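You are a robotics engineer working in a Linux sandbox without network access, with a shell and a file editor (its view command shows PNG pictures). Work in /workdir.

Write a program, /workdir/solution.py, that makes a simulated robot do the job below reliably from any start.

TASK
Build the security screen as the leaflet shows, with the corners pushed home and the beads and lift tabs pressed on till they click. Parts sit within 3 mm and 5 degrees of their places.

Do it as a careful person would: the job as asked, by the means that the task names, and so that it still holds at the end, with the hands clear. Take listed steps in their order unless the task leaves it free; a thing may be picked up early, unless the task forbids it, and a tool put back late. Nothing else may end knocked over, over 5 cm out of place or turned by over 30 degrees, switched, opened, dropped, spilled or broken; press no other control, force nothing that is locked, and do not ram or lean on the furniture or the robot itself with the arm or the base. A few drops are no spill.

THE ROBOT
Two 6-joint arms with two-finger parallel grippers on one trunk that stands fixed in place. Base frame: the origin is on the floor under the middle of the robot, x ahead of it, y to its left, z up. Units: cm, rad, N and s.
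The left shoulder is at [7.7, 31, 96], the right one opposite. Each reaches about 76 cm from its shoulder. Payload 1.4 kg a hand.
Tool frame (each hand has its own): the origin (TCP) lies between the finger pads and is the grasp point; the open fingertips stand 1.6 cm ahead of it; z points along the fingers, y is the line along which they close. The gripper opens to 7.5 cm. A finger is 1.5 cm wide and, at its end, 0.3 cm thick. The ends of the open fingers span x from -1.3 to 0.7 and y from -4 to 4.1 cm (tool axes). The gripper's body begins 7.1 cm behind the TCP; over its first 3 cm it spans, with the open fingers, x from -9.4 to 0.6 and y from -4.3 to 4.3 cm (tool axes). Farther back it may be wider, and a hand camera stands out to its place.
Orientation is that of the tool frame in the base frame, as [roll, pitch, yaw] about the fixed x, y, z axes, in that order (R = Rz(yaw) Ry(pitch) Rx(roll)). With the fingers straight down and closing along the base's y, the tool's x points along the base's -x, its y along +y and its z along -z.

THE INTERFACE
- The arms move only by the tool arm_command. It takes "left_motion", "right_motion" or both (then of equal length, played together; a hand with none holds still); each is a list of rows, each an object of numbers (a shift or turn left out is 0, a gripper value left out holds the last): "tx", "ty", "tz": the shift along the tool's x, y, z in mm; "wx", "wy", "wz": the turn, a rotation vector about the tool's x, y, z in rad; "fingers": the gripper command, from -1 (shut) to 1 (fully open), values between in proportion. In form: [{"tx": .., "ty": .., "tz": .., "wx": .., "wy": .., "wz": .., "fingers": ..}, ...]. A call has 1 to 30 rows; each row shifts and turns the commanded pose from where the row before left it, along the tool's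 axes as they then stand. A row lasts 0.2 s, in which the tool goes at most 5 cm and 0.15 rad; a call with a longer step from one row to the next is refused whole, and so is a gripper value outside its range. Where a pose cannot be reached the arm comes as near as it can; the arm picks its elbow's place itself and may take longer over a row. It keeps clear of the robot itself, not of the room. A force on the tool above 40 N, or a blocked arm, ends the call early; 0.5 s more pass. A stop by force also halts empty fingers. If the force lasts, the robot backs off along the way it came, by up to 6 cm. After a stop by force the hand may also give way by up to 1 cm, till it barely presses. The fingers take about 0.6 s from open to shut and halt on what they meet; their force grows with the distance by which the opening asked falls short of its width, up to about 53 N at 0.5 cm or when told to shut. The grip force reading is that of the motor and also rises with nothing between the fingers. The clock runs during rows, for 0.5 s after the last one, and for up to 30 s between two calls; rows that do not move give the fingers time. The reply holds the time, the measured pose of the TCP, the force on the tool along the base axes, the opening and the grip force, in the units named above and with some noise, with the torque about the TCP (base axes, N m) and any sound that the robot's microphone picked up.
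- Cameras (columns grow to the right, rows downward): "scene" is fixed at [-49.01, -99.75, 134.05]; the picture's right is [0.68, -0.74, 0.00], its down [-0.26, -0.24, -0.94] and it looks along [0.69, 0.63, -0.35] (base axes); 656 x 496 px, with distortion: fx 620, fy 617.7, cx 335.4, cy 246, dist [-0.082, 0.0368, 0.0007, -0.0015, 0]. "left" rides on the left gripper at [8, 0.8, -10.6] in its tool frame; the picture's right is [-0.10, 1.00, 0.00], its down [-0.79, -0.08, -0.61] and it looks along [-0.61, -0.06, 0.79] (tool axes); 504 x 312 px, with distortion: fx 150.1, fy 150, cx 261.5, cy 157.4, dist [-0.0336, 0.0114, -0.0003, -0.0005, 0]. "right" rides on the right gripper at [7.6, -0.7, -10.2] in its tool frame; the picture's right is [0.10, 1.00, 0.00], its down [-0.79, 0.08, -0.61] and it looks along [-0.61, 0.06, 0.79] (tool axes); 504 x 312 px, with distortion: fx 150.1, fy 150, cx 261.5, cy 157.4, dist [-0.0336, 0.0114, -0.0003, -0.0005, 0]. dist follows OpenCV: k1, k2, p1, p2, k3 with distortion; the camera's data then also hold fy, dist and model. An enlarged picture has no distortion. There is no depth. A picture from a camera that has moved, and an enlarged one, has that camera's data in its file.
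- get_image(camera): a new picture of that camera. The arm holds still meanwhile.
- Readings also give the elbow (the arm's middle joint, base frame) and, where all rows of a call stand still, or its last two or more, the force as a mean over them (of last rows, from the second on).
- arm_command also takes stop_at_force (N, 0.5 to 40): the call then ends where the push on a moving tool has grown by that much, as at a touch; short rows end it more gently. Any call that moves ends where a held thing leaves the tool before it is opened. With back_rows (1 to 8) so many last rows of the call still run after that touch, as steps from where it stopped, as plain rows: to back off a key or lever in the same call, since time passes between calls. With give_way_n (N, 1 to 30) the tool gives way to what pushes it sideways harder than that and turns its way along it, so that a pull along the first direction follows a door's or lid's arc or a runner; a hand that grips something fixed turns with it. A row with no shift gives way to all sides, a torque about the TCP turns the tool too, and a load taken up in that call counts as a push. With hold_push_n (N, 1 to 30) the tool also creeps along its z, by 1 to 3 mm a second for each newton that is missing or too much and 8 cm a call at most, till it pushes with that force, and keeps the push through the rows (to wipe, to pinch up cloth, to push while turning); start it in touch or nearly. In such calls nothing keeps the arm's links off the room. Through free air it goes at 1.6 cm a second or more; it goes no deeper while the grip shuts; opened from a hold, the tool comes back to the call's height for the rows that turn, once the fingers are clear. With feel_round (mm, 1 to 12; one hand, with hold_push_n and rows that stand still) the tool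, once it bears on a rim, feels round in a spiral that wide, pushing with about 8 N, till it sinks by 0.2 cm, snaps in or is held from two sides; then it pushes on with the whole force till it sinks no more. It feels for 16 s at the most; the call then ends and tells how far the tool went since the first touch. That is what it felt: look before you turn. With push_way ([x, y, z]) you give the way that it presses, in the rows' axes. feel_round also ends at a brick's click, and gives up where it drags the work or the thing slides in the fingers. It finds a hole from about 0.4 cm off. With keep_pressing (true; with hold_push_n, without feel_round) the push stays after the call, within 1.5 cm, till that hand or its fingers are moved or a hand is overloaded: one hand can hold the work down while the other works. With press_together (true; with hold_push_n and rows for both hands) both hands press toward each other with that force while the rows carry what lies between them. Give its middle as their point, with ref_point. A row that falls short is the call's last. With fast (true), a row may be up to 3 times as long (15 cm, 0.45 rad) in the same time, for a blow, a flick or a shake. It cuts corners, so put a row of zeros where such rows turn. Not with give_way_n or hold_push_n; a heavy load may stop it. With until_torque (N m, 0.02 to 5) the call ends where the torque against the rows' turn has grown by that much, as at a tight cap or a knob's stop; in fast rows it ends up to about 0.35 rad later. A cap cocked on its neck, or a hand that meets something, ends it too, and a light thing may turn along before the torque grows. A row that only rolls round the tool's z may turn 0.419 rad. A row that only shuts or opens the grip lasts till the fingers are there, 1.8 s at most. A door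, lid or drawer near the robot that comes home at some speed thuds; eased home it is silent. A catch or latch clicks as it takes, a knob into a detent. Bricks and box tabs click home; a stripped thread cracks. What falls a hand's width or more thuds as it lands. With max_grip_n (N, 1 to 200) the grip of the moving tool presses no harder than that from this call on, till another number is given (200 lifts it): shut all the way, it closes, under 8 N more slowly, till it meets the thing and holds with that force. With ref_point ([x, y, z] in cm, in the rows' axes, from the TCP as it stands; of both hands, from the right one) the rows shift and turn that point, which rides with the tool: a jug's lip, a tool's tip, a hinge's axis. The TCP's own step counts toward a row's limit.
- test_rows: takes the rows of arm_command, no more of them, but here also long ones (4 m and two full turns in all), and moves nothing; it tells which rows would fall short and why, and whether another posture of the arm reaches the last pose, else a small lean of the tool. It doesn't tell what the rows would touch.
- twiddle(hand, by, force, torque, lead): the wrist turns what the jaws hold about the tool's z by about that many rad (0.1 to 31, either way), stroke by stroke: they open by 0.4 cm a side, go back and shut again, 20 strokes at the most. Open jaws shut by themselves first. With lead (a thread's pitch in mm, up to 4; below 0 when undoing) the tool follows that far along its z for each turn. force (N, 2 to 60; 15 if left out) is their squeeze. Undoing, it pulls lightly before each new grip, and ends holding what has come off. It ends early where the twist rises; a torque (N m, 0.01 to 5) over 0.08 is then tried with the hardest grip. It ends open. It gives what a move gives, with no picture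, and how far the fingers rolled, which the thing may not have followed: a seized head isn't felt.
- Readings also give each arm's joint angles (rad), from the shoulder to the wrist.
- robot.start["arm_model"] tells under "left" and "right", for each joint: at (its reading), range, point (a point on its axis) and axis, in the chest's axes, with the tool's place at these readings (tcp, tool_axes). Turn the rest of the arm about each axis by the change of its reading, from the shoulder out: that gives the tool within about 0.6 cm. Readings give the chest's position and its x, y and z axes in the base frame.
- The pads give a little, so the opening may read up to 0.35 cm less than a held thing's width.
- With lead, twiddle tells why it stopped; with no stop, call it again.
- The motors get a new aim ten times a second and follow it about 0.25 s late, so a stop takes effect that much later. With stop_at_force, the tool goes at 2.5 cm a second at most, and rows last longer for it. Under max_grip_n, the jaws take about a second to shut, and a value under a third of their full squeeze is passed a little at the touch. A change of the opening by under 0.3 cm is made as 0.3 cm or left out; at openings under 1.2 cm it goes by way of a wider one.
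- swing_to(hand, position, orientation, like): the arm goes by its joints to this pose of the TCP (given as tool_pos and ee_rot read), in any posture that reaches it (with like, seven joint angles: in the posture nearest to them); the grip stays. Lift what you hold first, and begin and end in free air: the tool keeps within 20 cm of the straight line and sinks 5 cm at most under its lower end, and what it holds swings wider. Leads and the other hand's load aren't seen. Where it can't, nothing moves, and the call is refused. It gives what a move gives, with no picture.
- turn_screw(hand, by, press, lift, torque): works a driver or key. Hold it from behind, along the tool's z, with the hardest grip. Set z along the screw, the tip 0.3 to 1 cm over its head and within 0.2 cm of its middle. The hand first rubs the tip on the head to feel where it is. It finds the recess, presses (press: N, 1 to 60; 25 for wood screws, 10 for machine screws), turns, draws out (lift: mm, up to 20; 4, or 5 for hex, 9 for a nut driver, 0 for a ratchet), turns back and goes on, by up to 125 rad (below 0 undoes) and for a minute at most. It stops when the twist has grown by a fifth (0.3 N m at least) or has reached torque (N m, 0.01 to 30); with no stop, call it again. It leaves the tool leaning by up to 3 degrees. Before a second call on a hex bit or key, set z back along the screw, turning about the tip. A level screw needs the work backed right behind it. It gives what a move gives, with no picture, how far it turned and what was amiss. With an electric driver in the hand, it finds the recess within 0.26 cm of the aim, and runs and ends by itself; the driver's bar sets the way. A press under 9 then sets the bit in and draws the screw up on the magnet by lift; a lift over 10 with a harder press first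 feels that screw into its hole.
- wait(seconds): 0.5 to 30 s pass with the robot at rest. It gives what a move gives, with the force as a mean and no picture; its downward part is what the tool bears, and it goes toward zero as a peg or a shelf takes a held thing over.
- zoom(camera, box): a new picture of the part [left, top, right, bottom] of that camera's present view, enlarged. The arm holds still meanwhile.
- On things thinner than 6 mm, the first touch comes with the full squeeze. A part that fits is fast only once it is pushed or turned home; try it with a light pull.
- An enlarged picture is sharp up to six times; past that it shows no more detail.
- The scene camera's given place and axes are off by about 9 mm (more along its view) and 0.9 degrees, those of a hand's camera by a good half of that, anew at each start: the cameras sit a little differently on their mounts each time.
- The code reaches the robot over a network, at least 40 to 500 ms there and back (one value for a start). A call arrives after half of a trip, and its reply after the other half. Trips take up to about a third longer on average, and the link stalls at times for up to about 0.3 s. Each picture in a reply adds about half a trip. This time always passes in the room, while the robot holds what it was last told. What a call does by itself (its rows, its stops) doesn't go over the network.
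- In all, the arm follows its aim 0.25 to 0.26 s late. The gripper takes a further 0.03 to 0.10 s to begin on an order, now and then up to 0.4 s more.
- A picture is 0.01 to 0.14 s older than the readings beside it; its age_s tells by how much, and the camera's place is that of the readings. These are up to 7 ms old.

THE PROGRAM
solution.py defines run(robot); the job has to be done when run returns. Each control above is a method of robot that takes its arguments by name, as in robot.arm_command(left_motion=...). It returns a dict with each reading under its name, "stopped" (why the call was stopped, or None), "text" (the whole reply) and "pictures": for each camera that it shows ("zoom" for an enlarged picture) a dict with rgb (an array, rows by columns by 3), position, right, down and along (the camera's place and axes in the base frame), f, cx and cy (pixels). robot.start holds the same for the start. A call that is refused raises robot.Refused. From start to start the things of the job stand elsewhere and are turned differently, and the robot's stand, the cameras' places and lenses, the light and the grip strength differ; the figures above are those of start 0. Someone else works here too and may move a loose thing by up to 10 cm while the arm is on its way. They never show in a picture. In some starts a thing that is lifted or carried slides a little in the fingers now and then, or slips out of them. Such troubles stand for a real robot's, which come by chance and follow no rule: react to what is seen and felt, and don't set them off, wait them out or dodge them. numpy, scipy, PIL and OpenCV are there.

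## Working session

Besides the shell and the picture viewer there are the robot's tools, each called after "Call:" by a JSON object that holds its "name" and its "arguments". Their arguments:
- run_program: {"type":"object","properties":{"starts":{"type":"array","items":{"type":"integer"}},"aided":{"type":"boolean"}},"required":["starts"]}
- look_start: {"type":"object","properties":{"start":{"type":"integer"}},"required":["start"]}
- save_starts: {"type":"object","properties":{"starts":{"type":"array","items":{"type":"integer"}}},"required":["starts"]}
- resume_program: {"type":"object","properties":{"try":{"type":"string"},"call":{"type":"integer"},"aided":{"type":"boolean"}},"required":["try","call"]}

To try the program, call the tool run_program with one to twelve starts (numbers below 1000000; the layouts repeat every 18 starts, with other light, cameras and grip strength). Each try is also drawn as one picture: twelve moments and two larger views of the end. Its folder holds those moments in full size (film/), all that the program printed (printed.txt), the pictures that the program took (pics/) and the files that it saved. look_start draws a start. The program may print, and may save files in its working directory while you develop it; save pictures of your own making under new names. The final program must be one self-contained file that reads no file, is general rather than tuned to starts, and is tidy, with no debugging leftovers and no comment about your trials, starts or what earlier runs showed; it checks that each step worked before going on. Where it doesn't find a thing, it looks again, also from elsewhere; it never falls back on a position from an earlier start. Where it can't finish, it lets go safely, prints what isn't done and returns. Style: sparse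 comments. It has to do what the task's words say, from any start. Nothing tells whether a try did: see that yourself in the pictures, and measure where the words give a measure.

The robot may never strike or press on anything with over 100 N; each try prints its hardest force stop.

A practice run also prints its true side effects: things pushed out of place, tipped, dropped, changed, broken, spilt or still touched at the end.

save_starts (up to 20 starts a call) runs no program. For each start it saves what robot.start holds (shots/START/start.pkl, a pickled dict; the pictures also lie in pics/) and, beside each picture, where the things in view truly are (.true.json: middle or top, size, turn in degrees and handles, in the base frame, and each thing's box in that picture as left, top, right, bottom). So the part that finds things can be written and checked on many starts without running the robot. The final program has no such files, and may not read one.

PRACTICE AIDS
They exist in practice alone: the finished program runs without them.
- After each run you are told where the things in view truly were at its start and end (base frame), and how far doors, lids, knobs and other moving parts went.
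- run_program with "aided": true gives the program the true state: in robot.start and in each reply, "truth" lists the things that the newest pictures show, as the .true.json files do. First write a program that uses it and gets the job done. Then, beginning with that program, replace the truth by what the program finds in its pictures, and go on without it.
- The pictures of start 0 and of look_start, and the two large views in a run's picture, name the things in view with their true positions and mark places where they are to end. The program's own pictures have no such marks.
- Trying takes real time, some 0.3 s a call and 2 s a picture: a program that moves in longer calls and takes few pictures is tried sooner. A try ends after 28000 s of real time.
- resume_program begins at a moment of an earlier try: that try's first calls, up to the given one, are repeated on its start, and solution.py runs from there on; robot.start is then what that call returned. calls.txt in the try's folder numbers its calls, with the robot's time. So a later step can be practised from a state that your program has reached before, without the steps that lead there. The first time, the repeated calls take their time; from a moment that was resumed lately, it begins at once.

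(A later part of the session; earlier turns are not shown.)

```bash
cd /workdir && cat src/m_trim.py
```

```text
# ---------------------------------------------------------------- beads and tabs

TAB_TRIES = 0.15 * np.array([(0, 0), (0, 0), (1, 0), (-1, 0), (0, 1), (0, -1)])
SQUEEZED_BEAD = 1.045  # the opening reads less on an upright bead, and more on one that lies on its side
# Where the fingers feel for a stray bead: how far inside its seat, how high, and how wide open.
SWEEPS = [(0.15, HEIGHT + 0.08, 3.0), (0.15, HEIGHT, 3.0)] + [(3.2, 0.9, 6.4)] * 3


def tab_grips():
    """By the fin, with the fingertips just above the foot."""
    return grips_at(Body("tab", pose(TOP * UP)), (0, 0, 0), Y_AXIS, 0.34, 1.33, tilts=TILTS[2:6])


def bead_grips(bead):
    """Those from which the camera sees both ends."""
    places = np.outer((-1, 1), bead.shape.points[:, 0].max() - np.array([8.0, 6.5])).ravel()
    return [grip for place in places for grip in grips_at(bead, (place, 0, 0), Y_AXIS, 1.1, 0.7, 0.3 * abs(place))
            if grip.rel[0, 0] * place > 0]


class Fitter(MeshLayer):
    def take_for(self, seat, part, grips):
        """Brings a part to above the white tube beside its seat, where it shows best."""
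        hand, goals = self.world.left, [raised(self.seat_of(seat), 0.6) @ flat(0, 0, turn) for turn in (0, PI)]
        goal = self.take(part, goals, grips, [hand], list(self.parts.values()))[1]
        hand.clicked = False
        self.unsettle(0.1, 0.008)
        self.bring(hand, shifted(goal, -1.6 * ("bead" in seat) * self.seat_of(seat)[:3, 1]), 2.4)
        if "tab" in seat and abs(apply(inv(part.rel), TIP * UP)[0]) > 0.8:
            raise Failed("the tab sits askew in the fingers")

    def leave(self, hand, spare=1.4, back=0.0):
        """Lets go of the held part, and looks how it has come to lie."""
        part = hand.held
        hand.set_width(hand.width + spare)
        self.world.let_go(hand)
        if back:
            hand.line(shifted(hand.T, -back * np.sign(hand.T[2, 1]) * unit(hand.T[:3, 1] * [1, 1, 0])), 0.4)
        hand.line(raised(hand.T), 1.2)
        self.world.forget(part)
        self.find_missing()

    def over_seat(self, seat, offset, slope=0.0):
        """The tool's pose that has the held part that far from its seat."""
        part, goal = self.world.left.held, self.seat_of(seat) @ pose(offset, rot(-slope * Y_AXIS))
        return goal @ flat(0, 0, PI * (goal[:3, 0] @ part.T[:3, 0] < 0)) @ inv(part.rel)

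    def hover(self, seat, offset, within):
        hand, part = self.world.left, self.world.left.held
        T = self.over_seat(seat, offset)
        hand.glide(T, 0.5)
        hand.settle(T, within, 4)
        self.world.doubt([part], 0.03, 0.003, lying=False)
        self.unsettle(0.03, 0.002)
        ends = apply(part.T, np.outer((-1, 1), X_AXIS) * part.shape.points[:, 0].max())
        self.world.look(hand, *[around(end, 2.5) for end in ends] if "bead" in seat else [around(part.middle, 3)])

    def roll_over(self, hand):
        """Sets the held bead down leaning so far that it falls on its next face."""
        level = resting(hand.held, hand.held.T)
        self.set_aside(hand, [level @ pose(rotation=rot(lean * DEG * X_AXIS)) for lean in (56, -56, 54, -54, 50, -50)])
        self.leave(hand, 0.5, 2.0)

    def lay_bead(self, seat):
        """Dips one end in, clear of the walls, slides it into its corner and lets the other end sink."""
        world, hand = self.world, self.world.left
        bead = self.spare(seat, self.seat_of(seat)[None, :3, 3])
        self.take_for(seat, bead, bead_grips(bead))
        if hand.grip_width > SQUEEZED_BEAD:
            self.roll_over(hand)
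            raise Failed("the %s lay on its side" % seat)
        for offset, within in (((0, -1.6, 2.1), 0.3), ((0, 0, 1.9), 0.2), ((0, 0, 1.5), 0.15)):
            self.hover(seat, offset, within)
        along, inward = self.seat_of(seat)[:3, :2].T
        high = np.sign(hand.T[:3, 0] @ along)
        slope = high * 0.45 / bead.shape.points[:, 0].max()
        home = -0.1 if bead.name == "short bead" else 0.05
        for x, y, z, within in ((0.3, 0.3, 1.6, 0.2), (0.25, 0.3, 0.85, 0.15), (home, -0.06, 0.78, 0.08)):
            T = self.over_seat(seat, (high * x, y, z), slope)
            if y > 0:
                hand.glide(T, 0.4)
            hand.settle(T, within, 6, onward=[-high * along, -inward] * (y < 0))
        hand.set_width(hand.width + 0.6)
        hand.held, self.parts[seat] = None, bead
        world.place(bead, raised(self.seat_of(seat), 0.1))
        hand.line(raised(hand.T), 1.2)

    def press_bead(self, seat):
        """Presses a bead till it clicks; tells whether it is felt to lie down in the frame."""
        hand = self.world.left
        for place in (0, -6, 6):
            T = self.touch(hand, apply(self.seat_of(seat), (place, 0, 1.3)))
            if self.press_home(T):
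                self.fasten(seat)
            down = hand.T[2, 3] < T[2, 3] + 0.38
            hand.line(raised(hand.T, 3))
            if self.done(seat) or not down:
                break
        return down

    def take_out(self, seat):
        """Lifts a bead out of its seat, or sweeps it up off the mesh, and lays it on the table, where it shows."""
        world, hand, bead = self.world, self.world.left, self.parts[seat]
        for inward, height, opening in SWEEPS:
            world.place(bead, self.seat_of(seat) @ pose((0, inward, 0.1)))
            grips = grips_at(bead, (0, 0, 0), Y_AXIS, 1.1, height, tilts=TILTS[2:6])
            T = bead.T @ grips[self.effort(hand, grips, bead.T).argmin()].rel
            self.travel(hand, raised(T), opening)
            self.descend(hand, T)
            lifted = False
            with suppress(Failed):
                self.close_on(hand, bead, 1.1)
                hand.line(raised(hand.T), 0.6)
                lifted = hand.width > hand.grip_width - 0.3
            if lifted:
                del self.parts[seat]
                self.set_aside(hand)
                return self.leave(hand)
            hand.held = None
            hand.line(raised(T), 1.0)
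        world.place(bead, self.seat_of(seat))
        world.forget(bead)
        raise Failed("the %s is not in the frame" % seat)

    def fit_bead(self, seat):
        """A bead that lies in the frame and doesn't click is drawn to its rail; failing that, it is laid anew."""
        if self.done(seat):
            return
        for _ in range(4):
            if seat not in self.parts:
                self.square_up(0.2)
                self.lay_bead(seat)
            if self.press_bead(seat) and not self.done(seat):
                with suppress(Failed):
                    self.view_frame()
                    self.push_in(SEATS[seat].anchor)
                self.empty(self.world.left)
                self.press_bead(seat)
            if self.done(seat):
                return
            self.take_out(seat)
        raise Failed("the %s does not click" % seat)

    def press_home(self, T):
        """Presses down at T, harder and harder, until a click is heard."""
        hand = self.world.left
        trim = between(hand.reading_for(hand.T), hand.command) * [1, 1, 0, 1, 1, 1]
        with suppress(Failed):
            for force in (3, 8, 12, 16, 20, 24, 28):
                if not hand.clicked:
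                    hand.press(nudged(T, trim), -force * UP)
                    trim += 0.3 * between(hand.T, T) * [1, 1, 0, 1, 1, 1]
        hand.press(hand.T, -0.5 * UP)
        clicked, hand.clicked = hand.clicked, False
        return clicked

    def stand_up(self, tab):
        """Turns a tab that lies on its side or end far enough for it to fall on its foot."""
        axis = unit(np.cross(tab.T[:3, 2], UP))
        base = nudged(tab.T, np.r_[0, 0, 0, 62 * DEG * axis])
        base[2, 3] += TOP + 0.03 - apply(base, tab.shape.points)[:, 2].min()
        grips = all_grips(tab)
        poses, cost = self.free_places(tab, base)
        onward = self.effort(self.world.left, tab_grips(), [resting(tab, T) for T in poses]).min(1).clip(max=8)
        choices = []
        for hand in self.world.hands:
            now = self.usable(hand, self.fitting(tab, grips), tab.T, [tab])
            if now:
                total = cost + onward + (self.effort(hand, now, poses) + self.effort(hand, now, tab.T)).min(1)
                choices += [(total[i], i, hand, now) for i in np.argsort(total)[:40] if total[i] < np.inf]
        for _, i, hand, now in sorted(choices, key=lambda choice: choice[0]):
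            grip = self.best_way(tab, hand, now, [poses[i]])[1]
            if grip:
                self.pick(hand, tab, grip)
                self.bring(hand, poses[i])
                self.lower(hand, poses[i])
                return self.leave(hand)
        turning = [g for g in grips if -0.45 < (base @ g.rel)[2, 0] * -1 < 0.68]
        self.relay(tab, [(hand, turning) for hand in self.world.hands])

    def fit_tab(self, seat):
        hand, place = self.world.left, self.seat_of(seat)[None, :3, 3]
        if self.done(seat):
            return
        self.parts.pop(seat, None)
        for _ in range(5):
            tab = self.spare(seat, place)
            if tab.T[2, 2] > 0.9:
                break
            self.stand_up(tab)
        else:
            raise Failed("a tab does not stand up")
        self.take_for(seat, tab, tab_grips())
        for x, y in TAB_TRIES:
            for height, within in ((1.8, 0.15), (0.9, 0.06)):
                self.hover(seat, (x, y, height), within)
            hand.settle(self.over_seat(seat, (x, y, 0.65)), 0.04, 8)
            T = self.over_seat(seat, (x, y, 0.1))
            hand.glide(T, 0.2)
            if self.press_home(T):
                hand.set_width(hand.width + 1.2)
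                hand.held, self.parts[seat] = None, tab
                self.fasten(seat)
                return hand.line(raised(hand.T))
            hand.line(raised(hand.T, 2.5), 0.8)
            self.unsettle(0.2, 0.01)
            self.check_load(hand)
        raise Failed("the %s does not click" % seat)
```

```bash
cd /workdir && cat src/i_handle.py
```

```text
# ---------------------------------------------------------------- taking things up and laying them down

def around(point, radius=4.0):
    return np.asarray(point) + radius * np.array([(1, 0, 0), (-1, 0, 0), (0, 1, 0), (0, -1, 0)])


def raised(T, height=HOVER):
    T = np.array(T)
    T[..., 2, 3] += height
    return T


class Handler(Planner):
    def __init__(self, world):
        super().__init__(world)
        self.parts = {}

    @property
    def bench(self):
        """Axes at the fence's middle: x away from the robot, y along the fence."""
        fence = self.world.named("fence")[0].T
        return fence @ flat(0, 0, PI / 2 * np.sign(fence[0, 1]))

    def on_table(self, points, margin=0):
        return (abs(apply(inv(self.bench), points)[..., :2] - (14, 0)) - margin < (24, 59)).all(-1)

    def footprint(self, body, T=None):
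        return self.load_dots(body, body.T if T is None else T)[:, :2]

    def in_the_way(self, dots, margin, ignore=()):
        """The groups that lie within that margin of those places on the table."""
        tree = cKDTree(dots[:, :2])
        return [b for b in self.world.bodies if b.parent is None and b not in ignore
                and tree.query(self.footprint(b))[0].min() < margin]

    def fitting(self, body, grips):
        """The grips in which only the pads touch the body's group."""
        group, keep = body.group, []
        for grip in grips:
            dots = np.vstack([HAND_BALLS, finger_dots(grip.width + 0.3)])
            if gap_to(carry((body.T @ grip.rel)[None], dots), group, 0.5)[0] > 0.1:
                keep.append(grip)
        return keep

    def usable(self, hand, grips, T, ignore):
        """The grips that the hand can have, and rise from, with their body at T."""
        keep = []
        for opening in {grip.opening for grip in grips}:
            alike = [grip for grip in grips if grip.opening == opening]
            poses = T @ np.array([grip.rel for grip in alike])
            gaps = [self.clearance(hand, raised(poses, z), opening, ignore, partner=False) for z in (0, HOVER)]
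            keep += [grip for grip, low, high in zip(alike, *gaps) if low > CLEAR and high > 0.6]
        return keep

    def effort(self, hand, grips, poses):
        """For each pose of the body and each grip, its cost, which grows towards the joints' limits."""
        q, room = hand.joints(np.reshape(poses, (-1, 1, 4, 4)) @ np.array([grip.rel for grip in grips]))
        room = np.minimum(room, q[..., 2] - hand.chain.low[2] - 0.22)
        return np.where(room > 0.04, 0.12 / np.maximum(room, 0.04), np.inf) + [grip.cost / 2 for grip in grips]

    def best_way(self, body, hand, grips, goals, ignore=()):
        """The cost, grip and goal with which the hand best brings the body to one of the goals."""
        group = body.group
        grips = self.usable(hand, grips, body.T, group + list(ignore))
        ways = [(np.inf, None, None)]
        for goal in goals:
            for grip in self.usable(hand, grips, goal, group + list(ignore)):
                ways.append((self.effort(hand, [grip], [body.T, goal]).sum(), grip, goal))
        return min(ways, key=lambda way: way[0])

    def free_places(self, body, upright=None, keep_off=None, count=1500):
        """Poses in which the body would lie clear of all else, and what each costs."""
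        base = body.T if upright is None else upright
        dots = self.footprint(body, base)
        centre = dots.mean(0)
        spots = apply(self.bench, self.random.uniform((-9, -50, 0), (28, 58, 0), (count, 3)))
        turns = self.random.uniform(-PI, PI, count) * self.random.choice([0.2, 1], count)
        moves = np.array([flat(x, y, turn) @ pose((*-centre, 0)) for (x, y, _), turn in zip(spots, turns)])
        dots = dots[np.unique(np.floor(dots / 1.2), axis=0, return_index=True)[1]]
        placed = carry(moves, np.c_[dots, np.full(len(dots), TOP)])
        fine = self.on_table(placed).all(1)
        cost = 0.02 * norm(spots[:, :2] - centre)
        for other in self.world.bodies:
            if other.parent is None and other is not body:
                gap = cKDTree(self.footprint(other)).query(placed[..., :2], distance_upper_bound=12)[0].min(1)
                fine &= gap > (7 if other.name in ("mesh", "leaflet") else 2.6)
                cost += 3 / (gap + 0.1) ** 2
        if keep_off is not None:
            fine &= cKDTree(keep_off[:, :2]).query(placed[..., :2])[0].min(1) > 3.8
        cost += 6 * (cKDTree(self.reserved[:, :2]).query(placed[..., :2])[0].min(1) < 3.8)
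        return (moves @ base)[fine], cost[fine]

    def relay(self, body, wanted, keep_off=None):
        """Lays the body somewhere free, if possible where one of the wanted (hand, grips) can take it."""
        poses, cost = self.free_places(body, keep_off=keep_off)
        group, grips = body.group, self.fitting(body, all_grips(body))
        onward = np.min([self.effort(hand, some, poses).min(1) for hand, some in wanted], axis=0)
        central = 12 + 0.3 * norm(apply(inv(self.bench), poses[:, :3, 3])[:, :2])
        choices = []
        for hand in self.world.hands:
            now = self.usable(hand, grips, body.T, group)
            if now:
                total = cost + np.minimum(onward, central)
                total += (self.effort(hand, now, poses) + self.effort(hand, now, body.T)).min(1)
                choices += [(total[i], i, hand, now) for i in np.argsort(total)[:25] if total[i] < np.inf]
        fallback = None
        for _, i, hand, now in sorted(choices, key=lambda choice: choice[0]):
            grip = self.best_way(body, hand, now, [poses[i]])[1]
            if grip and (onward[i] > central[i] or any(self.usable(h, some, poses[i], group) for h, some in wanted)):
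                fallback = hand, grip, poses[i]
                break
            fallback = fallback or grip and (hand, grip, poses[i])
        if not fallback:
            return self.rake(body)
        hand, grip, goal = fallback
        self.pick(hand, body, grip)
        self.put(hand, goal)

    def rake(self, body):
        """Hooks the fingertips behind a part that can't be gripped, and draws it towards the arm."""
        world, dots, choices = self.world, apply(body.T, body.shape.dots), []
        loose = [b for b in world.named(*LOOSE) if b not in self.parts.values()]
        for hand, turn, aside, (side, tilt) in itertools.product(world.hands, np.arange(-4, 5) * 0.35, (0, -3, 3, -7, 7), HOOKS):
            heading = np.arctan2(*(body.middle - hand.chain.base)[1::-1]) + turn
            axes = flat(*body.middle[:2], heading) @ pose(aside * Y_AXIS)
            local, stroke = apply(inv(axes), dots), -9 * axes[:3, 0]
            if abs(local[:, 1]).min() > 0.8:
                continue
            behind = local[abs(local[:, 1]) < 2, 0].max() + 0.9 + np.tan(tilt + 0.15)
            R, width = (facing(heading - side * PI / 2, 0, side * tilt), 0.3) if side else (facing(heading, tilt), 2.5)
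            T = tips_at(apply(axes, behind * X_AXIS), R, 0.4)
            path = [shifted(T, share * stroke + z * UP) for share, z in ((0.25, 0), (0.5, 0), (0.75, 0), (1, 0), (1, HOVER))]
            if (self.clearance(hand, [T, raised(T)], width, partner=False).min() > CLEAR
                    and self.clearance(hand, path, width, loose, partner=False).min() > CLEAR):
                swept = self.in_the_way(np.vstack([dots + share * stroke for share in np.linspace(0, 0.9, 6)]), 1.0)
                cost = self.effort(hand, [Grip(ORIGIN, 0, 0)], T).sum() + abs(turn) + 0.1 * abs(aside) + tilt
                cost += sum(1 if b in loose else 20 for b in swept) + self.random.uniform(0, 0.5)
                choices.append((cost, hand, T, width, stroke, swept))
        if choices:
            _, hand, T, width, stroke, swept = min(choices, key=lambda choice: choice[0])
            rel = inv(body.T) @ T
            self.travel(hand, raised(T), width)
            world.doubt([body], 0.25, 0.025)
            self.inspect(hand, [body], around(T[:3, 3], 5))
            T = body.T @ rel
            for goal in (raised(T, 2), T, shifted(T, stroke), shifted(T, 0.85 * stroke + HOVER * UP)):
                hand.line(goal, 0.7)
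            for moved in [b for b in swept if b in loose]:
                moved.rel = shifted(moved.T, 0.7 * stroke)
                world.forget(moved)
        raise Failed("the %s could not be gripped where it lay" % body.name)

    def take(self, body, goals, grips=None, hands=None, ignore=()):
        """Gets the body into a hand that can bring it to one of the goals, by way of the table if need be."""
        group = body.group
        grips = self.fitting(body, grips or all_grips(body))
        hands = hands or self.world.hands
        for _ in range(4):
            (_, grip, goal), hand = min(((self.best_way(body, h, grips, goals, ignore), h) for h in hands),
                                        key=lambda way: way[0][0])
            if grip:
                self.pick(hand, body, grip)
                return hand, goal
            wanted = [(h, self.usable(h, grips, goal, group + list(ignore))) for h in hands for goal in goals]
            wanted = [(h, some) for h, some in wanted if some]
            if not wanted:
                break
            self.relay(body, wanted, self.footprint(body, goals[0]))
        raise Failed("no grip brings the %s to its place" % body.name)

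    def clear(self, dots, ignore=()):
        """Moves loose parts off those places."""
        for _ in range(10):
            loose = [b for b in self.in_the_way(dots, 2.6, ignore) if b.name not in FIXTURES + ("mesh",)]
            if not loose:
                return
            body = min(loose, key=lambda b: b.middle[0])
            self.relay(body, [(self.world.left, self.fitting(body, all_grips(body)))], dots)
        raise Failed("the work place can't be cleared")

    def inspect(self, hand, bodies, *subjects, wide=True):
        """Looks, and makes sure that those bodies are where they are taken to be."""
        world, known, lost = self.world, [body.rel for body in bodies], []
        world.look(hand, *subjects, wide=wide)
        for body, before in zip(bodies, known):
            lying = body.name != "mesh" and (body.parent is None or body.points[:, 2].min() < TOP + 0.6)
            for spread in (0.3, 0.9, 0.3, 0):
                score, amount, _ = world.agreement(hand, world.pictures, [body])
                steady = norm(between(before, body.rel) * [1, 1, 1, 4, 4, 4]) < 0.25
                if amount < 2 or not spread or steady and score > 0.55:
                    break
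                before = body.rel
                world.refit(hand, [body], spread, lying)
            built_in = "mesh" in self.parts and body in self.parts.values()
            if score < 0.35 and amount >= 2 and body.name in LOOSE and not built_in:
                lost.append(body)
        strays = world.strays(hand) if wide and world.bodies else []
        for body in lost + [b for b in strays if b not in [*bodies, *self.parts.values()] and b.name in LOOSE]:
            if not isinstance(body.parent, Hand):
                world.forget(body)
        if lost:
            raise Failed("the %s is not where it was" % lost[0].name)

    def pick(self, hand, body, grip, lift=HOVER):
        self.travel(hand, raised(body.T @ grip.rel), grip.opening)
        self.world.doubt(body.group, 0.25, 0.025)
        self.inspect(hand, [body], around(apply(body.T @ grip.rel, (0, 0, 1)), 5))
        doubtful = self.world.agreement(hand, self.world.pictures, [body])[0] < 0.55
        try:
            if not self.descend(hand, body.T @ grip.rel):
                raise Failed("the fingers met something at the %s" % body.name)
            self.close_on(hand, body, grip.width)
        except Failed:
            if doubtful and body.name in LOOSE and body not in self.parts.values():
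                self.world.forget(body)
            raise
        self.world.look(hand, around(apply(hand.T, (0, 0, 1)), 6), wide=False)
        if lift:
            hand.line(raised(hand.T, lift), 1.0)

    def descend(self, hand, T):
        """Brings the open fingers down to T; tells whether they got there."""
        hand.line(raised(T, 2))
        hand.settle(raised(T, 2), 0.25, 2)
        hand.glide(raised(T, 0.05))
        return hand.settle(T, 0.1, 4) < 0.3 or hand.settle(T, 0.25, 3) < 0.35

    def close_on(self, hand, body, width):
        T = hand.T
        try:
            hand.set_width(0)
            gripped = -0.4 < hand.width - width < 0.2
        except Failed:
            hand.line(raised(T, 0.2), 0.4)
            gripped = False
        if not gripped:
            hand.set_width(width + 1.4)
            raise Failed("the fingers missed the %s" % body.name)
        self.world.hold(hand, body)
        hand.grip_width = hand.width

    def bring(self, hand, goal, height=HOVER, others=()):
        """Carries the held body to above that pose, and sees how it sits in the fingers there."""
        self.travel(hand, raised(goal @ inv(hand.held.rel), height))
        self.check_load(hand, height, others)

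    def check_load(self, hand, height=HOVER, others=()):
        body = hand.held
        if abs(hand.width - hand.grip_width) > 0.3:
            raise Failed("the %s slipped from the fingers" % body.name)
        self.world.doubt(body.group, 0.08, 0.01, lying=False)
        self.inspect(hand, [body, *others], np.vstack([around(apply(hand.T, (0, 0, 1)) - z * UP, 6) for z in (0, height)]))

    def lower(self, hand, goal, within=0.12):
        T = goal @ inv(hand.held.rel)
        hand.line(raised(T, 1.8))
        hand.glide(raised(T, 0.05))
        if hand.settle(T, within, 4) > 0.85:
            raise Failed("the %s met something on its way down" % hand.held.name)

    def release(self, hand, level=TOP, spare=1.4, others=()):
        body = hand.held
        hand.set_width(hand.width + spare)
        self.world.let_go(hand, level)
        hand.line(raised(hand.T), 1.2)
        self.inspect(hand, [body, *others], around(hand.T[:3, 3] - (HOVER + 1) * UP, 6))

    def put(self, hand, goal, slide=(0, 0, 0)):
        """Lays the held body down and slides it the last of the way."""
        start = shifted(goal, -np.array(slide))
        self.bring(hand, start)
        self.lower(hand, start)
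        if any(slide):
            hand.line(goal @ inv(hand.held.rel), 0.3)
            hand.settle(goal @ inv(hand.held.rel), 0.08, 2)
        self.release(hand)

    def set_aside(self, hand, attitudes=()):
        """Lowers the held body on to a free place, in the first attitude that has one, until it is felt to rest."""
        body = hand.held
        if hand.T[2, 3] < TOP + 5:
            hand.line(raised(hand.T), 1.0)
        for T in attitudes or (resting(body, body.T), body.T):
            poses, cost = self.free_places(body, raised(T, TOP - apply(T, body.shape.points)[:, 2].min()))
            tools = poses[np.argsort(cost)] @ inv(body.rel)
            fine = np.minimum(*[self.clearance(hand, raised(tools, z), hand.width + 1.5, partner=False) for z in (0.3, 5)]) > CLEAR
            if fine.any():
                break
        else:
            raise Failed("there is no place for the %s" % body.name)
        self.travel(hand, raised(tools[fine][0], 5))
        for height in np.arange(2.5, -1.1, -0.4):
            hand.line(raised(tools[fine][0], height), 0.8)
            if hand.push[2] < -3:
                break

    def empty(self, hand):
        """Lays down what the hand holds, unless it is the mesh, and lifts the hand clear."""
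        world, body = self.world, hand.held
        if body:
            if hand.width < hand.grip_width - 0.5:
                hand.held = None
                for member in set(body.group) & set(world.bodies):
                    world.forget(member)
            elif body.name == "mesh":
                hand.line(raised(hand.T, max(0, TOP + 7 - body.points[:, 2].min())), 0.6)
            else:
                if body.points[:, 2].min() > TOP + 0.3:
                    self.set_aside(hand)
                hand.set_width(hand.width + 1.2)
                world.let_go(hand)
        if hand.T[2, 3] < TOP + 5:
            hand.line(raised(hand.T), 1.0)
```

```bash
cd /workdir && cat src/e_hand.py
```

```text
# ---------------------------------------------------------------- one arm

TOP = 74.0
OPEN = 7.5
ROW_KEYS = ("tx", "ty", "tz", "wx", "wy", "wz")

# What separates an arm's readings from its true pose, and how large each part may be.
OFFSET, SAG, STRETCH, BASE, TOOL, MOUNT, SLACK = (slice(a, b) for a, b in (
    (0, 6), (6, 10), (10, 16), (16, 19), (19, 22), (22, 28), (28, 34)))
ARM_SPREAD = np.r_[0.007, 0.005, 0.007, 0.05, 0.03, 0.04, 0.0003, 0.0006, 0.0025, 0.005, [0.004] * 4, 0.01, 0.002,
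                   [0.15] * 3, 0.25, 0.12, 0.35, 0.4, 0.4, 1.2, [0.006] * 3, [0.07] * 3, [0.0035] * 3]
MID_POSTURE = np.array([0, 0.8, 1.3, 1.0, 0, 0])
STIFFNESS = np.array([8000, 8000, 8000, 1000, 1000, 1000])  # N cm per rad
FRICTION = np.array([0.15, 0.42, 0.33, 0.42, 0.27, 0.24]) * DEG  # how far a moving joint trails its command
SHORT_STEP = np.array([0.7, 0.9, 0.6, 0.5, 0.7, 0.6])  # the share of that which shows in short steps
FLEX = 0.07  # the links' unread bending, as a share of the joints' give


class Failed(Exception):
    pass


class Hand:
    def __init__(self, robot, side):
        self.robot, self.side = robot, side
        self.chain = Chain(robot.start["arm_model"][side], np.array(robot.start["chest position"]))
        self.out = np.sign(self.chain.base[1])
        self.error = np.zeros(len(ARM_SPREAD))
        self.error[SAG] = 0, 0, 0.0085, 0.015
        self.mount = np.eye(4)
        self.covers = [Body("cover", np.eye(4), FINGER_COVERS[s], self) for s in (-1, 1)]
        self.palm = Body("palm", np.eye(4), PALM, self)
        self.boom = Body("boom", np.eye(4), CAMERA_BOOM, self)
        self.held = self.slot = None
        self.bend, self.lead = np.zeros(6), np.zeros(6)
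        self.clicked, self.swaying, self.out_of_step = False, False, True
        self.take_reading(robot.start)
        self.mount = inv(self.read) @ Picture(robot.start["pictures"][side]).given
        self.update()
        self.command, self.looked_from = self.read, self.q

    def take_reading(self, reply):
        turn = Rotation.from_euler("xyz", reply[self.side + "_ee_rot"]).as_matrix()
        self.read = pose(reply[self.side + "_tool_pos"], turn)
        self.q = self.chain.from_reading(reply[self.side + "_joint angles"])
        self.width = reply[self.side + "_width"]
        for sign, cover in zip((-1, 1), self.covers):
            cover.rel = pose((0, sign * self.width / 2, 0))
        self.update()

    def joint_errors(self, q):
        points, axes, T = self.chain.frames(q)
        centres = np.vstack([(points[1:4] + points[2:5]) / 2, points[4] + 6 * T[:3, 2]])
        weights = np.array([0.144, 0.096, 0.046, 0.108])
        load = np.array([np.cross(UP, weights[min(j - 1, 3):] @ (centres[min(j - 1, 3):] - points[j])) @ axes[j]
                         for j in range(1, 5)])
        return self.error[OFFSET] + np.r_[0, self.error[SAG] * load, 0] + self.error[STRETCH] * (q - MID_POSTURE)

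    def update(self):
        """Works out the true poses of tool and camera from the readings."""
        self.true_q = self.q + self.joint_errors(self.q) - self.bend
        T = nudged(self.chain.forward(self.true_q), between(self.chain.forward(self.q), self.read))
        self.T = nudged(shifted(T, self.error[BASE]) @ pose(self.error[TOOL]), self.error[SLACK])
        self.camera = self.T @ self.mount @ nudged(np.eye(4), self.error[MOUNT])

    def sensitivity(self):
        """How tool and camera shift, and turn about the base frame's origin, with each of the arm's errors."""
        kept, T, camera = self.error, self.T, self.camera
        columns = []
        for step in np.eye(len(kept)) * 1e-6:
            self.error = kept + step
            self.update()
            columns.append(np.r_[between(ORIGIN, self.T @ inv(T)), between(ORIGIN, self.camera @ inv(camera))] / 1e-6)
        self.error = kept
        self.update()
        return np.split(np.array(columns).T, 2)

    def reading_for(self, T):
        T = shifted(nudged(T, -self.error[SLACK]) @ pose(-self.error[TOOL]), -self.error[BASE])
        q = self.chain.inverse(T)[0]
        return self.chain.forward(q - self.joint_errors(q - self.error[OFFSET]))

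    def joints(self, T):
        """True joint angles for true poses, and the angle left to the nearest limit."""
        T = np.array(T)
        T[..., :3, 3] -= self.error[BASE]
        q, room = self.chain.inverse(T)
        motor = q - self.error[OFFSET]
        return q, np.minimum(room + 0.03, np.minimum(motor - self.chain.low, self.chain.high - motor).min(-1))

    def rows(self, commands, width=None):
        rows = []
        for command in commands:
            step, self.command = inv(self.command) @ command, command
            rows.append(dict(zip(ROW_KEYS, map(float, np.r_[10 * step[:3, 3], rotvec(step)]))))
            if width is not None:
                rows[-1]["fingers"] = float(np.clip(2 * width / OPEN - 1, -1, 1))
        return rows

    def send(self, commands, width=None, **options):
        angles, room = self.chain.inverse(np.array([self.command, *commands]))
        if room[1:].min() < 0.01:
            angles = angles.clip(self.chain.low + 0.01, self.chain.high - 0.01)
            commands = self.paced([self.chain.forward(q) for q in angles[1:]], 4.8)
        for step in np.diff(angles, axis=0):
            self.lead = np.clip(self.lead + step, -FRICTION, FRICTION)
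        self.swaying = norm(angles[-1] - angles[-2]) > 0.03
        for start in range(0, len(commands), 30):
            before, rows = self.command, self.rows(commands[start:start + 30], width)
            try:
                reply = self.robot.arm_command(**{self.side + "_motion": rows}, **options)
            except self.robot.Refused:
                self.command = before
                raise Failed("a move of the %s arm was refused" % self.side)
            self.take_reading(reply)
            self.clicked |= "snap" in reply["text"] or "click" in reply["text"]
            if reply["stopped"] or self.side + " hand out of reach" in reply["text"]:
                self.command, self.bend, self.out_of_step = self.read, np.zeros(6), True
                self.update()
                raise Failed("the %s arm was stopped" % self.side)

    def calm(self):
        for _ in range(6):
            if self.swaying:
                before = self.read
                self.take_reading(self.robot.wait(seconds=0.5))
                self.swaying = norm(between(before, self.read) * [1, 1, 1, 15, 15, 15]) > 0.08

    def catch_up(self):
        """The commanded pose is never read out; it shows in where the tool hangs in free air."""
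        self.calm()
        shown = self.chain.forward(self.chain.inverse(self.read)[0] + self.lead)
        self.command = nudged(self.command, between(self.command, shown) * (1 if self.out_of_step else 0.4))
        self.out_of_step = False

    def paced(self, targets, pace, turn=0.145):
        commands = [self.command]
        for target in targets:
            last, step = commands[-1], between(commands[-1], target)
            count = int(max(norm(step[:3]) / pace, norm(step[3:]) / turn)) + 1
            commands += [nudged(last, step * k / count) for k in range(1, count + 1)]
        return commands[1:]

    def ramp(self, command, pace=1.5):
        self.send(self.paced([command], pace, 0.1))

    def follow(self, path, pace, width=None):
        self.send(self.paced([self.reading_for(T) for T in path], pace), width)

    def line(self, T, pace=1.5):
        self.bend = np.zeros(6)
        now, goal = self.chain.inverse(np.array([self.read, self.reading_for(T)]))[0]
        self.ramp(self.chain.forward(goal + np.clip(goal - now, -FRICTION, FRICTION)), pace)

    def step(self, command, pace=1.5):
        """Goes to that command, and past it by the slack of the joints that turn back."""
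        now, goal = self.chain.inverse(np.array([self.command, command]))[0]
        slack = FRICTION * np.sign(goal - now) - self.lead
        self.ramp(self.chain.forward(goal + slack * np.minimum(2 * abs(goal - now) / FRICTION, SHORT_STEP)), pace)

    def glide(self, T, pace=0.8):
        """Goes to T, keeping the lead that the command already has."""
        self.step(nudged(self.command, between(self.T, T)), pace)

    def settle(self, T, within=0.05, tries=5, at=(0, 0, 0), onward=()):
        """Leads the command past T until the joints' friction has let that point of the tool get there.
        From having gone too far in the onward directions it doesn't come back."""
        point = pose(at)
        for _ in range(tries):
            for way in onward:
                T = shifted(T, way * max(0, between(T, self.T)[:3] @ way - 0.03))
            miss = between(self.T @ point, T @ point)
            if norm(miss[:3]) < within and norm(miss[3:]) < max(within / 8, 0.006) or norm(self.push) > 5:
                break
            self.step(nudged(self.command @ point, np.clip(0.5 + norm(miss[:3]), 0.6, 0.85) * miss) @ inv(point))
        return norm(between(self.T @ point, T @ point)[:3])

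    def bear_down(self, force, depth):
        """Lowers the tool until it rests on something with about that force, by that depth at most."""
        heights, free = [np.inf, self.T[2, 3]], np.clip(self.push[2], -1.5, -0.8)
        for _ in range(int(depth / 0.15) + 14):
            if self.push[2] < free - force and heights[-2] - heights[-1] < 0.07 or heights[-1] < heights[1] - depth:
                break
            self.ramp(shifted(self.command, -0.15 * UP))
            heights.append(self.T[2, 3])

    def compliance(self, q):
        """How far each joint gives to a force at the fingertips."""
        points, axes, T = self.chain.frames(q)
        return np.cross(axes, apply(T, (0, 0, 1.1)) - points) / STIFFNESS[:, None]

    @property
    def push(self):
        """The force with which the fingertips press, told by how far the joints trail their command."""
        lag, give = self.chain.inverse(self.command)[0] - self.q, self.compliance(self.true_q)
        return np.linalg.solve(give.T @ give + 2e-6 * np.eye(3), give.T @ lag)

    def strength(self, T, way):
        """The force that can be asked along that way at T before a joint's command meets its limit."""
        q = self.chain.inverse(self.reading_for(T))[0]
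        give = self.compliance(q) @ way
        return np.min(np.where(give > 0, self.chain.high - 0.04 - q, q - self.chain.low - 0.04) / (abs(give) + 1e-9))

    def press(self, T, force):
        """Winds the joints up so that the tool, resting at T, presses with that force and stays upright."""
        q = self.chain.inverse(self.reading_for(T))[0]
        force = unit(force) * np.clip(self.strength(T, unit(force)), 0, norm(force))
        give = self.compliance(self.true_q) @ force
        start = self.chain.inverse(self.command)[0]
        count = int(norm((q + give - start) * [40, 40, 30, 20, 20, 10]) / 1.0) + 1
        self.bend = FLEX * give
        self.send([self.chain.forward(angles) for angles in np.linspace(start, q + give, count + 1)[1:]])

    def set_width(self, width, force=200):
        self.send([self.command], width, max_grip_n=force)
        for _ in range(4):
            before = self.width
            if abs(before - width) < 0.15:
                break
            self.send([self.command])
            if abs(before - self.width) < 0.05:
                break
```

```bash
cd /workdir && cat src/k_build.py
```

```text
# ---------------------------------------------------------------- the screen

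# For each seat, in the leaflet's order: the part, its pose in the screen's axes (x along the studded rail,
# y towards the top rail), and the seat that it hangs on.
Seat = namedtuple("Seat", "part place anchor")
WIDE, TALL = LONG / 2 + SHOULDER, SHORT / 2 + SHOULDER
SEATS = {
    "bottom rail": Seat("studded rail", flat(0, -TALL, 0), None),
    "bottom left corner": Seat("corner", flat(-WIDE, -TALL, 0), "bottom rail"),
    "bottom right corner": Seat("corner", flat(WIDE, -TALL, PI / 2), "bottom rail"),
    "left rail": Seat("short rail", flat(-WIDE, 0, -PI / 2), "bottom left corner"),
    "right rail": Seat("short rail", flat(WIDE, 0, PI / 2), "bottom right corner"),
    "top rail": Seat("top rail", flat(0, TALL, PI), "right rail"),
    "top left corner": Seat("corner", flat(-WIDE, TALL, -PI / 2), "top rail"),
    "top right corner": Seat("corner", flat(WIDE, TALL, PI), "top rail"),
    "mesh": Seat("mesh", flat(0, 0, 0, LEDGE), "bottom rail"),
    "left bead": Seat("short bead", flat(1.6 - WIDE, 0, -PI / 2, 0.45), "left rail"),
    "right bead": Seat("short bead", flat(WIDE - 1.6, 0, PI / 2, 0.45), "right rail"),
    "bottom bead": Seat("brown bead", flat(0, 1.6 - TALL, 0, 0.45), "bottom rail"),
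    "top bead": Seat("black bead", flat(0, TALL - 1.6, PI, 0.45), "top rail"),
    "left tab": Seat("tab", flat(-STUD, -TALL, 0, HEIGHT), "bottom rail"),
    "right tab": Seat("tab", flat(STUD, -TALL, 0, HEIGHT), "bottom rail"),
}
SIDES = [seat for seat in SEATS if "rail" in seat]
CORNERS = [seat for seat in SEATS if "corner" in seat]
JOINTS = [(corner, rail) for corner in CORNERS for rail in SIDES if rail.split()[0] in corner]
OPPOSITE = dict(zip(SIDES, SIDES[::-1]))
RUN_UP = TANG + 0.8
FINGER_ROOM = TANG + 2.0  # how far back the top lies while its corners are fitted
TRIM = np.array([1.8, 1.8, 0.6, 0.09, 0.09, 0.05])


def joint_axes(corner, rail):
    """In the screen's axes: the origin at the tang's root, x along the tang."""
    start = SEATS[corner].place[:2, 3]
    way = unit(SEATS[rail].place[:2, 3] - start)
    return flat(*(start + SHOULDER * way), np.arctan2(way[1], way[0]), HEIGHT / 2)


def joints_across(rail):
    """The joints between a rail's two corners and the rails that run across it."""
    return [(corner, other) for corner, other in JOINTS if other != rail and (corner, rail) in JOINTS]


class Builder(Finder):
    @property
    def site(self):
        """Left of the fence; the farther left that is, the more it is turned to suit the right arm."""
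        x, y = self.bench[:2, 3]
        far = np.clip(y - 2, 0, 12)
        return flat(max(x - 7.4, 31.1 + 0.1 * far), y + 29, 1.1 * DEG * far - PI / 2, TOP) @ pose(8.9 * Y_AXIS)

    @property
    def reserved(self):
        return apply(self.site, grid((-17, 18), (-11, 15)))

    def screen(self, seat="bottom rail"):
        """The screen's axes, as the part in that seat has them."""
        return self.parts[seat].T @ inv(SEATS[seat].place) if seat else self.site

    def midway(self, seats):
        first, last = self.screen(seats[0]), self.screen(seats[-1])
        return nudged(first, between(first, last) / 2)

    def seat_of(self, seat):
        return self.screen(SEATS[seat].anchor) @ SEATS[seat].place

    def fasten(self, seat):
        self.world.place(self.parts[seat], self.seat_of(seat), self.parts[SEATS[seat].anchor])

    def done(self, seat):
        return seat in self.parts and self.parts[seat].fast

    def play(self, corner, rail):
        """The gap at a joint, how far the tube's mouth lies to the side of the tang's axis, and the angle."""
        axes = joint_axes(corner, rail)
        mouth = inv(self.screen(corner) @ axes) @ self.screen(rail) @ axes
        return np.array([*mouth[:2, 3], yaw_of(mouth)])

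    def engaged(self, joint):
        return set(joint) <= set(self.parts) and (abs(self.play(*joint)) < (TANG - 0.4, 0.5, 0.2)).all()

    def skew(self):
        """How far the top corners are from lying square above the bottom ones."""
        a, b, c, d = (self.parts[seat].T[:3, 3] for seat in CORNERS)
        return (c + d - a - b) @ unit(b + d - a - c) / 2

    def unsettle(self, shift, turn):
        """Allows for the frame's parts having slid, as far as their joints let them."""
        plays = {joint: self.play(*joint) for joint in JOINTS if self.engaged(joint)}
        self.world.loosen([b for b in self.parts.values() if b.parent is None], shift, turn)
        for joint, (gap, _, angle) in plays.items():
            self.world.tie([self.parts[seat] for seat in joint], lambda: self.play(*joint),
                           (max(gap, 0), 0, 0.7 * angle), (1.5 * shift, 0.04, 0.025))

    def outline(self, seats):
        return np.vstack([around(self.parts[seat].middle, 3.5) for seat in seats])

    def view_frame(self, shift=0.2):
        """Measures all that is built, from above."""
        hand, corners = self.world.left, [seat for seat in CORNERS if seat in self.parts]
        self.vantage(hand, np.vstack([part.points for part in self.parts.values()]))
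        self.unsettle(shift, shift / 12)
        self.inspect(hand, [self.parts[s] for s in SIDES + CORNERS if s in self.parts], *[self.outline([seat]) for seat in corners])

    def spare(self, seat, near):
        loose = [b for b in self.world.named(SEATS[seat].part) if b not in self.parts.values()]
        return min(loose, key=lambda b: cKDTree(near[:, :2]).query(b.middle[:2])[0]
                   + 3 * cKDTree(self.reserved[:, :2]).query(b.middle[:2])[0] - 300 * b.T[2, 2])

    def lay_rail(self, seat):
        rail, joints = self.world.named(SEATS[seat].part)[0], [joint for joint in JOINTS if seat in joint]
        screen = self.site if seat == "bottom rail" else self.screen() @ pose(FINGER_ROOM * Y_AXIS)
        goal = screen @ SEATS[seat].place
        if any(map(self.engaged, joints)) or seat in self.parts and norm(between(goal, rail.T) * [1, 1, 1, 0, 0, 20]) < 3:
            return
        for stale in set(sum(joints, ())):
            self.parts.pop(stale, None)
        area = self.footprint(rail, goal)
        if seat == "top rail":
            area = np.vstack([area, apply(self.screen(), grid((-10, 11), (-7, 12)))[:, :2]])
        self.clear(area, [rail, *self.parts.values()])
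        hand, goal = self.take(rail, [goal], hands=[self.world.left])
        self.put(hand, goal)
        self.parts[seat] = rail

    def fit_corner(self, seat):
        joint = seat, SEATS[seat].anchor
        way = joint_axes(*joint)[:3, 0]
        free_tang = X_AXIS if SEATS[seat].place[:3, 1] @ way > 0.5 else Y_AXIS
        self.join(seat, joint[1], way, joint, lambda corner: corner_grips(corner, free_tang), 0.13)

    def fit_side(self, seat):
        places = -SEATS[seat].place[1, 0] * np.array([2, 0, 4])
        self.join(seat, "bottom rail", -Y_AXIS, (SEATS[seat].anchor, seat),
                  lambda rail: [g for rank, x in enumerate(places) for g in rail_grips(rail, x, 0.3 * rank)], 0.6)

    def join(self, seat, onto, way, joint, grips_on, within):
        """Makes one joint; once the part is joined at its other end too, square_up sees to it."""

        def grips(part):
            """Those with the camera over the joint are better."""
            return [Grip(g.rel, g.width, g.cost - (SEATS[seat].place @ g.rel)[:3, 0] @ way) for g in grips_on(part)]

        for _ in range(4):
            if seat not in self.parts:
                self.line_up(seat, onto, way, grips)
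            elif self.engaged(joint) and (self.play(*joint)[0] < within or all(self.engaged(j) for j in JOINTS if seat in j)):
                return
            else:
                self.seize(self.parts[seat], grips(self.parts[seat]))
            self.slide_on(seat, [onto], way, [joint])
        raise Failed("the %s does not go home" % seat)

    def top_gaps(self):
        """How far each end of the top rail is short of its place on the side rails."""
        return np.array([apply(inv(self.screen(side)) @ self.screen("top rail"), SEATS[corner].place[:3, 3])[1] - TALL
                         for corner, side in joints_across("top rail")])

    def carry_top(self, gap):
        """Lifts the held top into line with the sides; dragged across the table, it would leave a corner behind."""
        hand, rail, screen = self.world.left, self.parts["top rail"], self.midway(SIDES[1:3])
        gap += max(apply(inv(screen), self.parts[side].T[:3, 3])[1] for side in SIDES[1:3])
        goal = screen @ pose(gap * Y_AXIS) @ SEATS["top rail"].place @ inv(rail.rel)
        free = shifted(hand.T, min(0, self.top_gaps().min() - TANG - 0.4) * rail.T[:3, 1])
        for T in (free, raised(free, 0.7), raised(goal, 0.7), goal):
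            hand.line(T, 0.4)
        hand.settle(goal, 0.08, 3)

    def draw_back(self):
        """Unless the top is on, makes room for a finger between its tangs and the sides."""
        if self.top_gaps().min() < FINGER_ROOM - 0.75 and not all(map(self.engaged, joints_across("top rail"))):
            self.seize_rail("top rail")
            self.carry_top(FINGER_ROOM - 0.2)
            self.unsettle(0.3, 0.02)
            self.release(self.world.left)
            self.view_frame()

    def fit_top(self):
        """Swings the side rails until their mouths are as far apart as the tangs, and slides the top on."""
        hand, joints = self.world.left, joints_across("top rail")
        if all(self.engaged(joint) for joint in joints):
            return
        for _ in range(7):
            self.view_frame()
            if (max(self.play(corner, "top rail")[0] for corner, _ in joints) > 0.25
                    or not all(self.engaged(joint) for joint in JOINTS if joint not in joints)):
                raise Failed("a joint has come open")
            spread = self.play(*joints[1])[1] - self.play(*joints[0])[1] - 0.16
            if abs(spread) < 0.23 or any(self.engaged(joint) for joint in joints):
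                break
            turns = {"left rail": -spread / (SHORT - 1), "right rail": spread / (SHORT - 1)}
            seat = min(turns, key=lambda s: abs(yaw_of(inv(self.screen()) @ self.screen(s)) + turns[s]))
            rail, mouth = self.parts[seat], SEATS[seat].place[1, 0]
            self.seize(rail, rail_grips(rail, 4.5 * mouth))
            pivot = pose(-mouth * (SHORT / 2 - 1) * X_AXIS)
            hand.settle(rail.T @ pivot @ flat(0, 0, turns[seat].clip(-0.03, 0.03)) @ inv(rail.rel @ pivot), 0.04, 4)
            self.release(hand)
        self.push_in("top rail")
        if not all(self.engaged(joint) for joint in joints):
            raise Failed("the top does not go on")

    def seize(self, part, grips):
        """Grips a part of the frame where it lies."""
        grip = self.best_way(part, self.world.left, grips, [part.T], list(self.parts.values()))[1]
        if not grip:
            raise Failed("the %s can't be gripped where it lies" % part.name)
        self.pick(self.world.left, part, grip, 0)

    def seize_rail(self, seat):
        """Grips a rail of the frame by its middle, over its bead if it has one, with the corners that are in it."""
        rail, bead = self.parts[seat], seat.replace("rail", "bead")
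        rail.riders = [self.parts[corner] for corner, _ in joints_across(seat) if self.engaged((corner, seat))]
        self.seize(rail, grips_at(rail, (0, 0.58, 0), Y_AXIS, TUBE + 1.15, 0.85) if bead in self.parts
                   else grips_at(rail, (0, 0, 0), Y_AXIS, TUBE, 0.85 if "mesh" in self.parts else 0.45))

    def push_in(self, seat):
        """Pushes a rail, with its two corners, squarely towards the opposite one until that gives way too."""
        joints = joints_across(seat)
        self.seize_rail(seat)
        apart = seat == "top rail" and self.top_gaps().min() > TANG - 0.1
        if apart:
            self.carry_top(RUN_UP - 0.2)
        self.vantage(self.world.right, self.outline(CORNERS))
        for _ in range(2 * apart):
            if abs(self.watch_joints(joints, [self.parts[seat]], 0.15, True)[:, 1].mean()) < 0.13:
                break
            self.carry_top(RUN_UP - 0.2)
        beyond = max(self.play(*joint)[0] for joint in joints_across(OPPOSITE[seat]))
        beyond += 0.15 + abs(self.skew()) * all(self.engaged(joint) for joint in joints)
        self.slide_on(seat, [other for _, other in joints], SEATS[seat].place[:3, 1], joints, beyond)

    def square_up(self, within=0.1):
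        if self.world.right.held or "mesh" in self.parts and not self.done("mesh"):
            return
        for _ in range(7):
            self.view_frame()
            if not all(self.engaged(joint) for joint in JOINTS):
                raise Failed("a joint has come open")
            gaps = {seat: max(self.play(*joint)[0] for joint in joints_across(seat)) for seat in SIDES}
            if max(gaps.values()) < within and abs(self.skew()) < 1.3 * within:
                return
            homeward = (inv(self.screen()) @ self.site)[:3, 3].clip(-2, 2)
            self.push_in(max(SIDES, key=lambda s: max(gaps[s], 0.7 * gaps[OPPOSITE[s]], 0.08)
                             + 0.01 * SEATS[s].place[:3, 1] @ homeward))
        raise Failed("the frame does not close")

    def line_up(self, seat, onto, way, grips_on):
        """Sets a part down a run-up short of its seat, and grips it anew so that it lies flat."""
        hand = self.world.left

        def at(gap):
            return self.screen(onto) @ shifted(SEATS[seat].place, -gap * way)

        area = np.vstack([apply(at(gap), SHAPES[SEATS[seat].part].dots) for gap in (0, RUN_UP)])
        part = self.spare(seat, area)
        self.clear(area, [part, *self.parts.values()])
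        self.take(part, [at(RUN_UP)], hands=[hand], grips=self.usable(hand, grips_on(part), at(0), [part]))
        self.unsettle(0.15, 0.015)
        self.bring(hand, at(RUN_UP), others=[self.parts[SEATS[seat].anchor]])
        self.lower(hand, at(RUN_UP))
        self.release(hand)
        self.parts[seat] = part
        self.seize(part, grips_on(part))

    def watch_joints(self, joints, watched, shift, wide):
        world = self.world
        self.unsettle(shift, 0.008)
        world.loosen(world.left.held.group, 0.04, 0.004)
        if len(joints) > 1:
            world.look(world.right, self.outline(CORNERS), self.outline(CORNERS[1::2]), wide=wide)
        spots = np.vstack([around((self.screen(joint[0]) @ joint_axes(*joint))[:3, 3], 6) for joint in joints])
        self.inspect(world.left, watched, spots, wide=wide)
        return np.array([self.play(*joint) for joint in joints])

    def slide_on(self, seat, onto, way, joints, beyond=0.0):
        """Slides the held part home along the table, watching how the loose parts ahead of it give way."""
        hand, part = self.world.left, self.parts[seat]
        watched = [self.parts[s] for s in joints[0]] if len(joints) == 1 else [part]
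        trim, start = between(hand.reading_for(hand.T), hand.command), hand.T
        gaps, moved, waits, wiggle = np.array([self.play(*joint)[0] for joint in joints]), 0.0, 0, 0
        allowed, extra = gaps.max() + 1.5, beyond
        for step in range(30):
            plays = self.watch_joints(joints, watched, 0.05 + 0.35 * abs(moved) * (gaps.min() < TANG + 0.5), step == 0)
            last_gaps, gaps, (gap, offset) = gaps, plays[:, 0], plays[:, :2].mean(0)
            beyond -= moved * (last_gaps.max() < 0.15)
            if gaps.max() < (0.1 if last_gaps.max() < 0.15 and step else 0.035) and beyond <= 0:
                break
            if gaps.min() > TANG and np.ptp(plays[:, 1]) > 0.55 and step > 1:
                break
            screen = self.midway(onto)
            ahead = screen[:3, :3] @ way
            if between(start, hand.T)[:3] @ ahead + gaps.max() > allowed + extra * (gaps.max() < TANG - 0.4):
                break
            side = np.cross(UP, ahead)
            miss = between(hand.T, screen @ SEATS[seat].place @ inv(part.rel))
            free = np.clip(gap - 0.7, 0, 1)
            miss[:3] = miss[2] * UP + (free * offset + (1 - free) * (len(joints) == 1) * miss[:3] @ side) * side
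            stride = 0.3 if gap > TANG - 0.5 else np.clip(gap + 0.08 + beyond / 2, 0.15, 0.6)
            if gaps.min() > TANG + 0.45 or gaps.min() > TANG - 0.15 and abs(offset) > 0.25:
                stride = gaps.min() - TANG - 0.25
            elif gaps.min() > TANG and abs(offset) > 0.07 and waits < 4:
                stride, waits = 0, waits + 1
            stuck = moved > 0.08 and gap < TANG + 0.2 and ((last_gaps - gaps < 0.4 * moved) & (gaps > 0.1)).any()
            wiggle = (-np.sign(wiggle) or 1) * stuck * (len(joints) == 1 or gap > 1)
            last, aim = hand.T, nudged(hand.T, miss + np.r_[stride * ahead + 0.08 * wiggle * side, np.zeros(3)])
            aim = nudged(aim, np.r_[np.zeros(3), 0.012 * wiggle * (len(joints) == 1) * UP])
            hand.ramp(nudged(hand.reading_for(aim), trim), 0.25)
            lag = between(hand.T, aim)
            lag[2] = max(lag[2], -0.04 * (hand.push[2] + 1.5))
            trim = np.clip(trim + 0.6 * lag, -TRIM, TRIM)
            moved = between(last, hand.T)[:3] @ ahead
        hand.line(hand.T)
        self.unsettle(0.2, 0.015)
        self.release(hand, others=[b for b in watched if b is not part])
```

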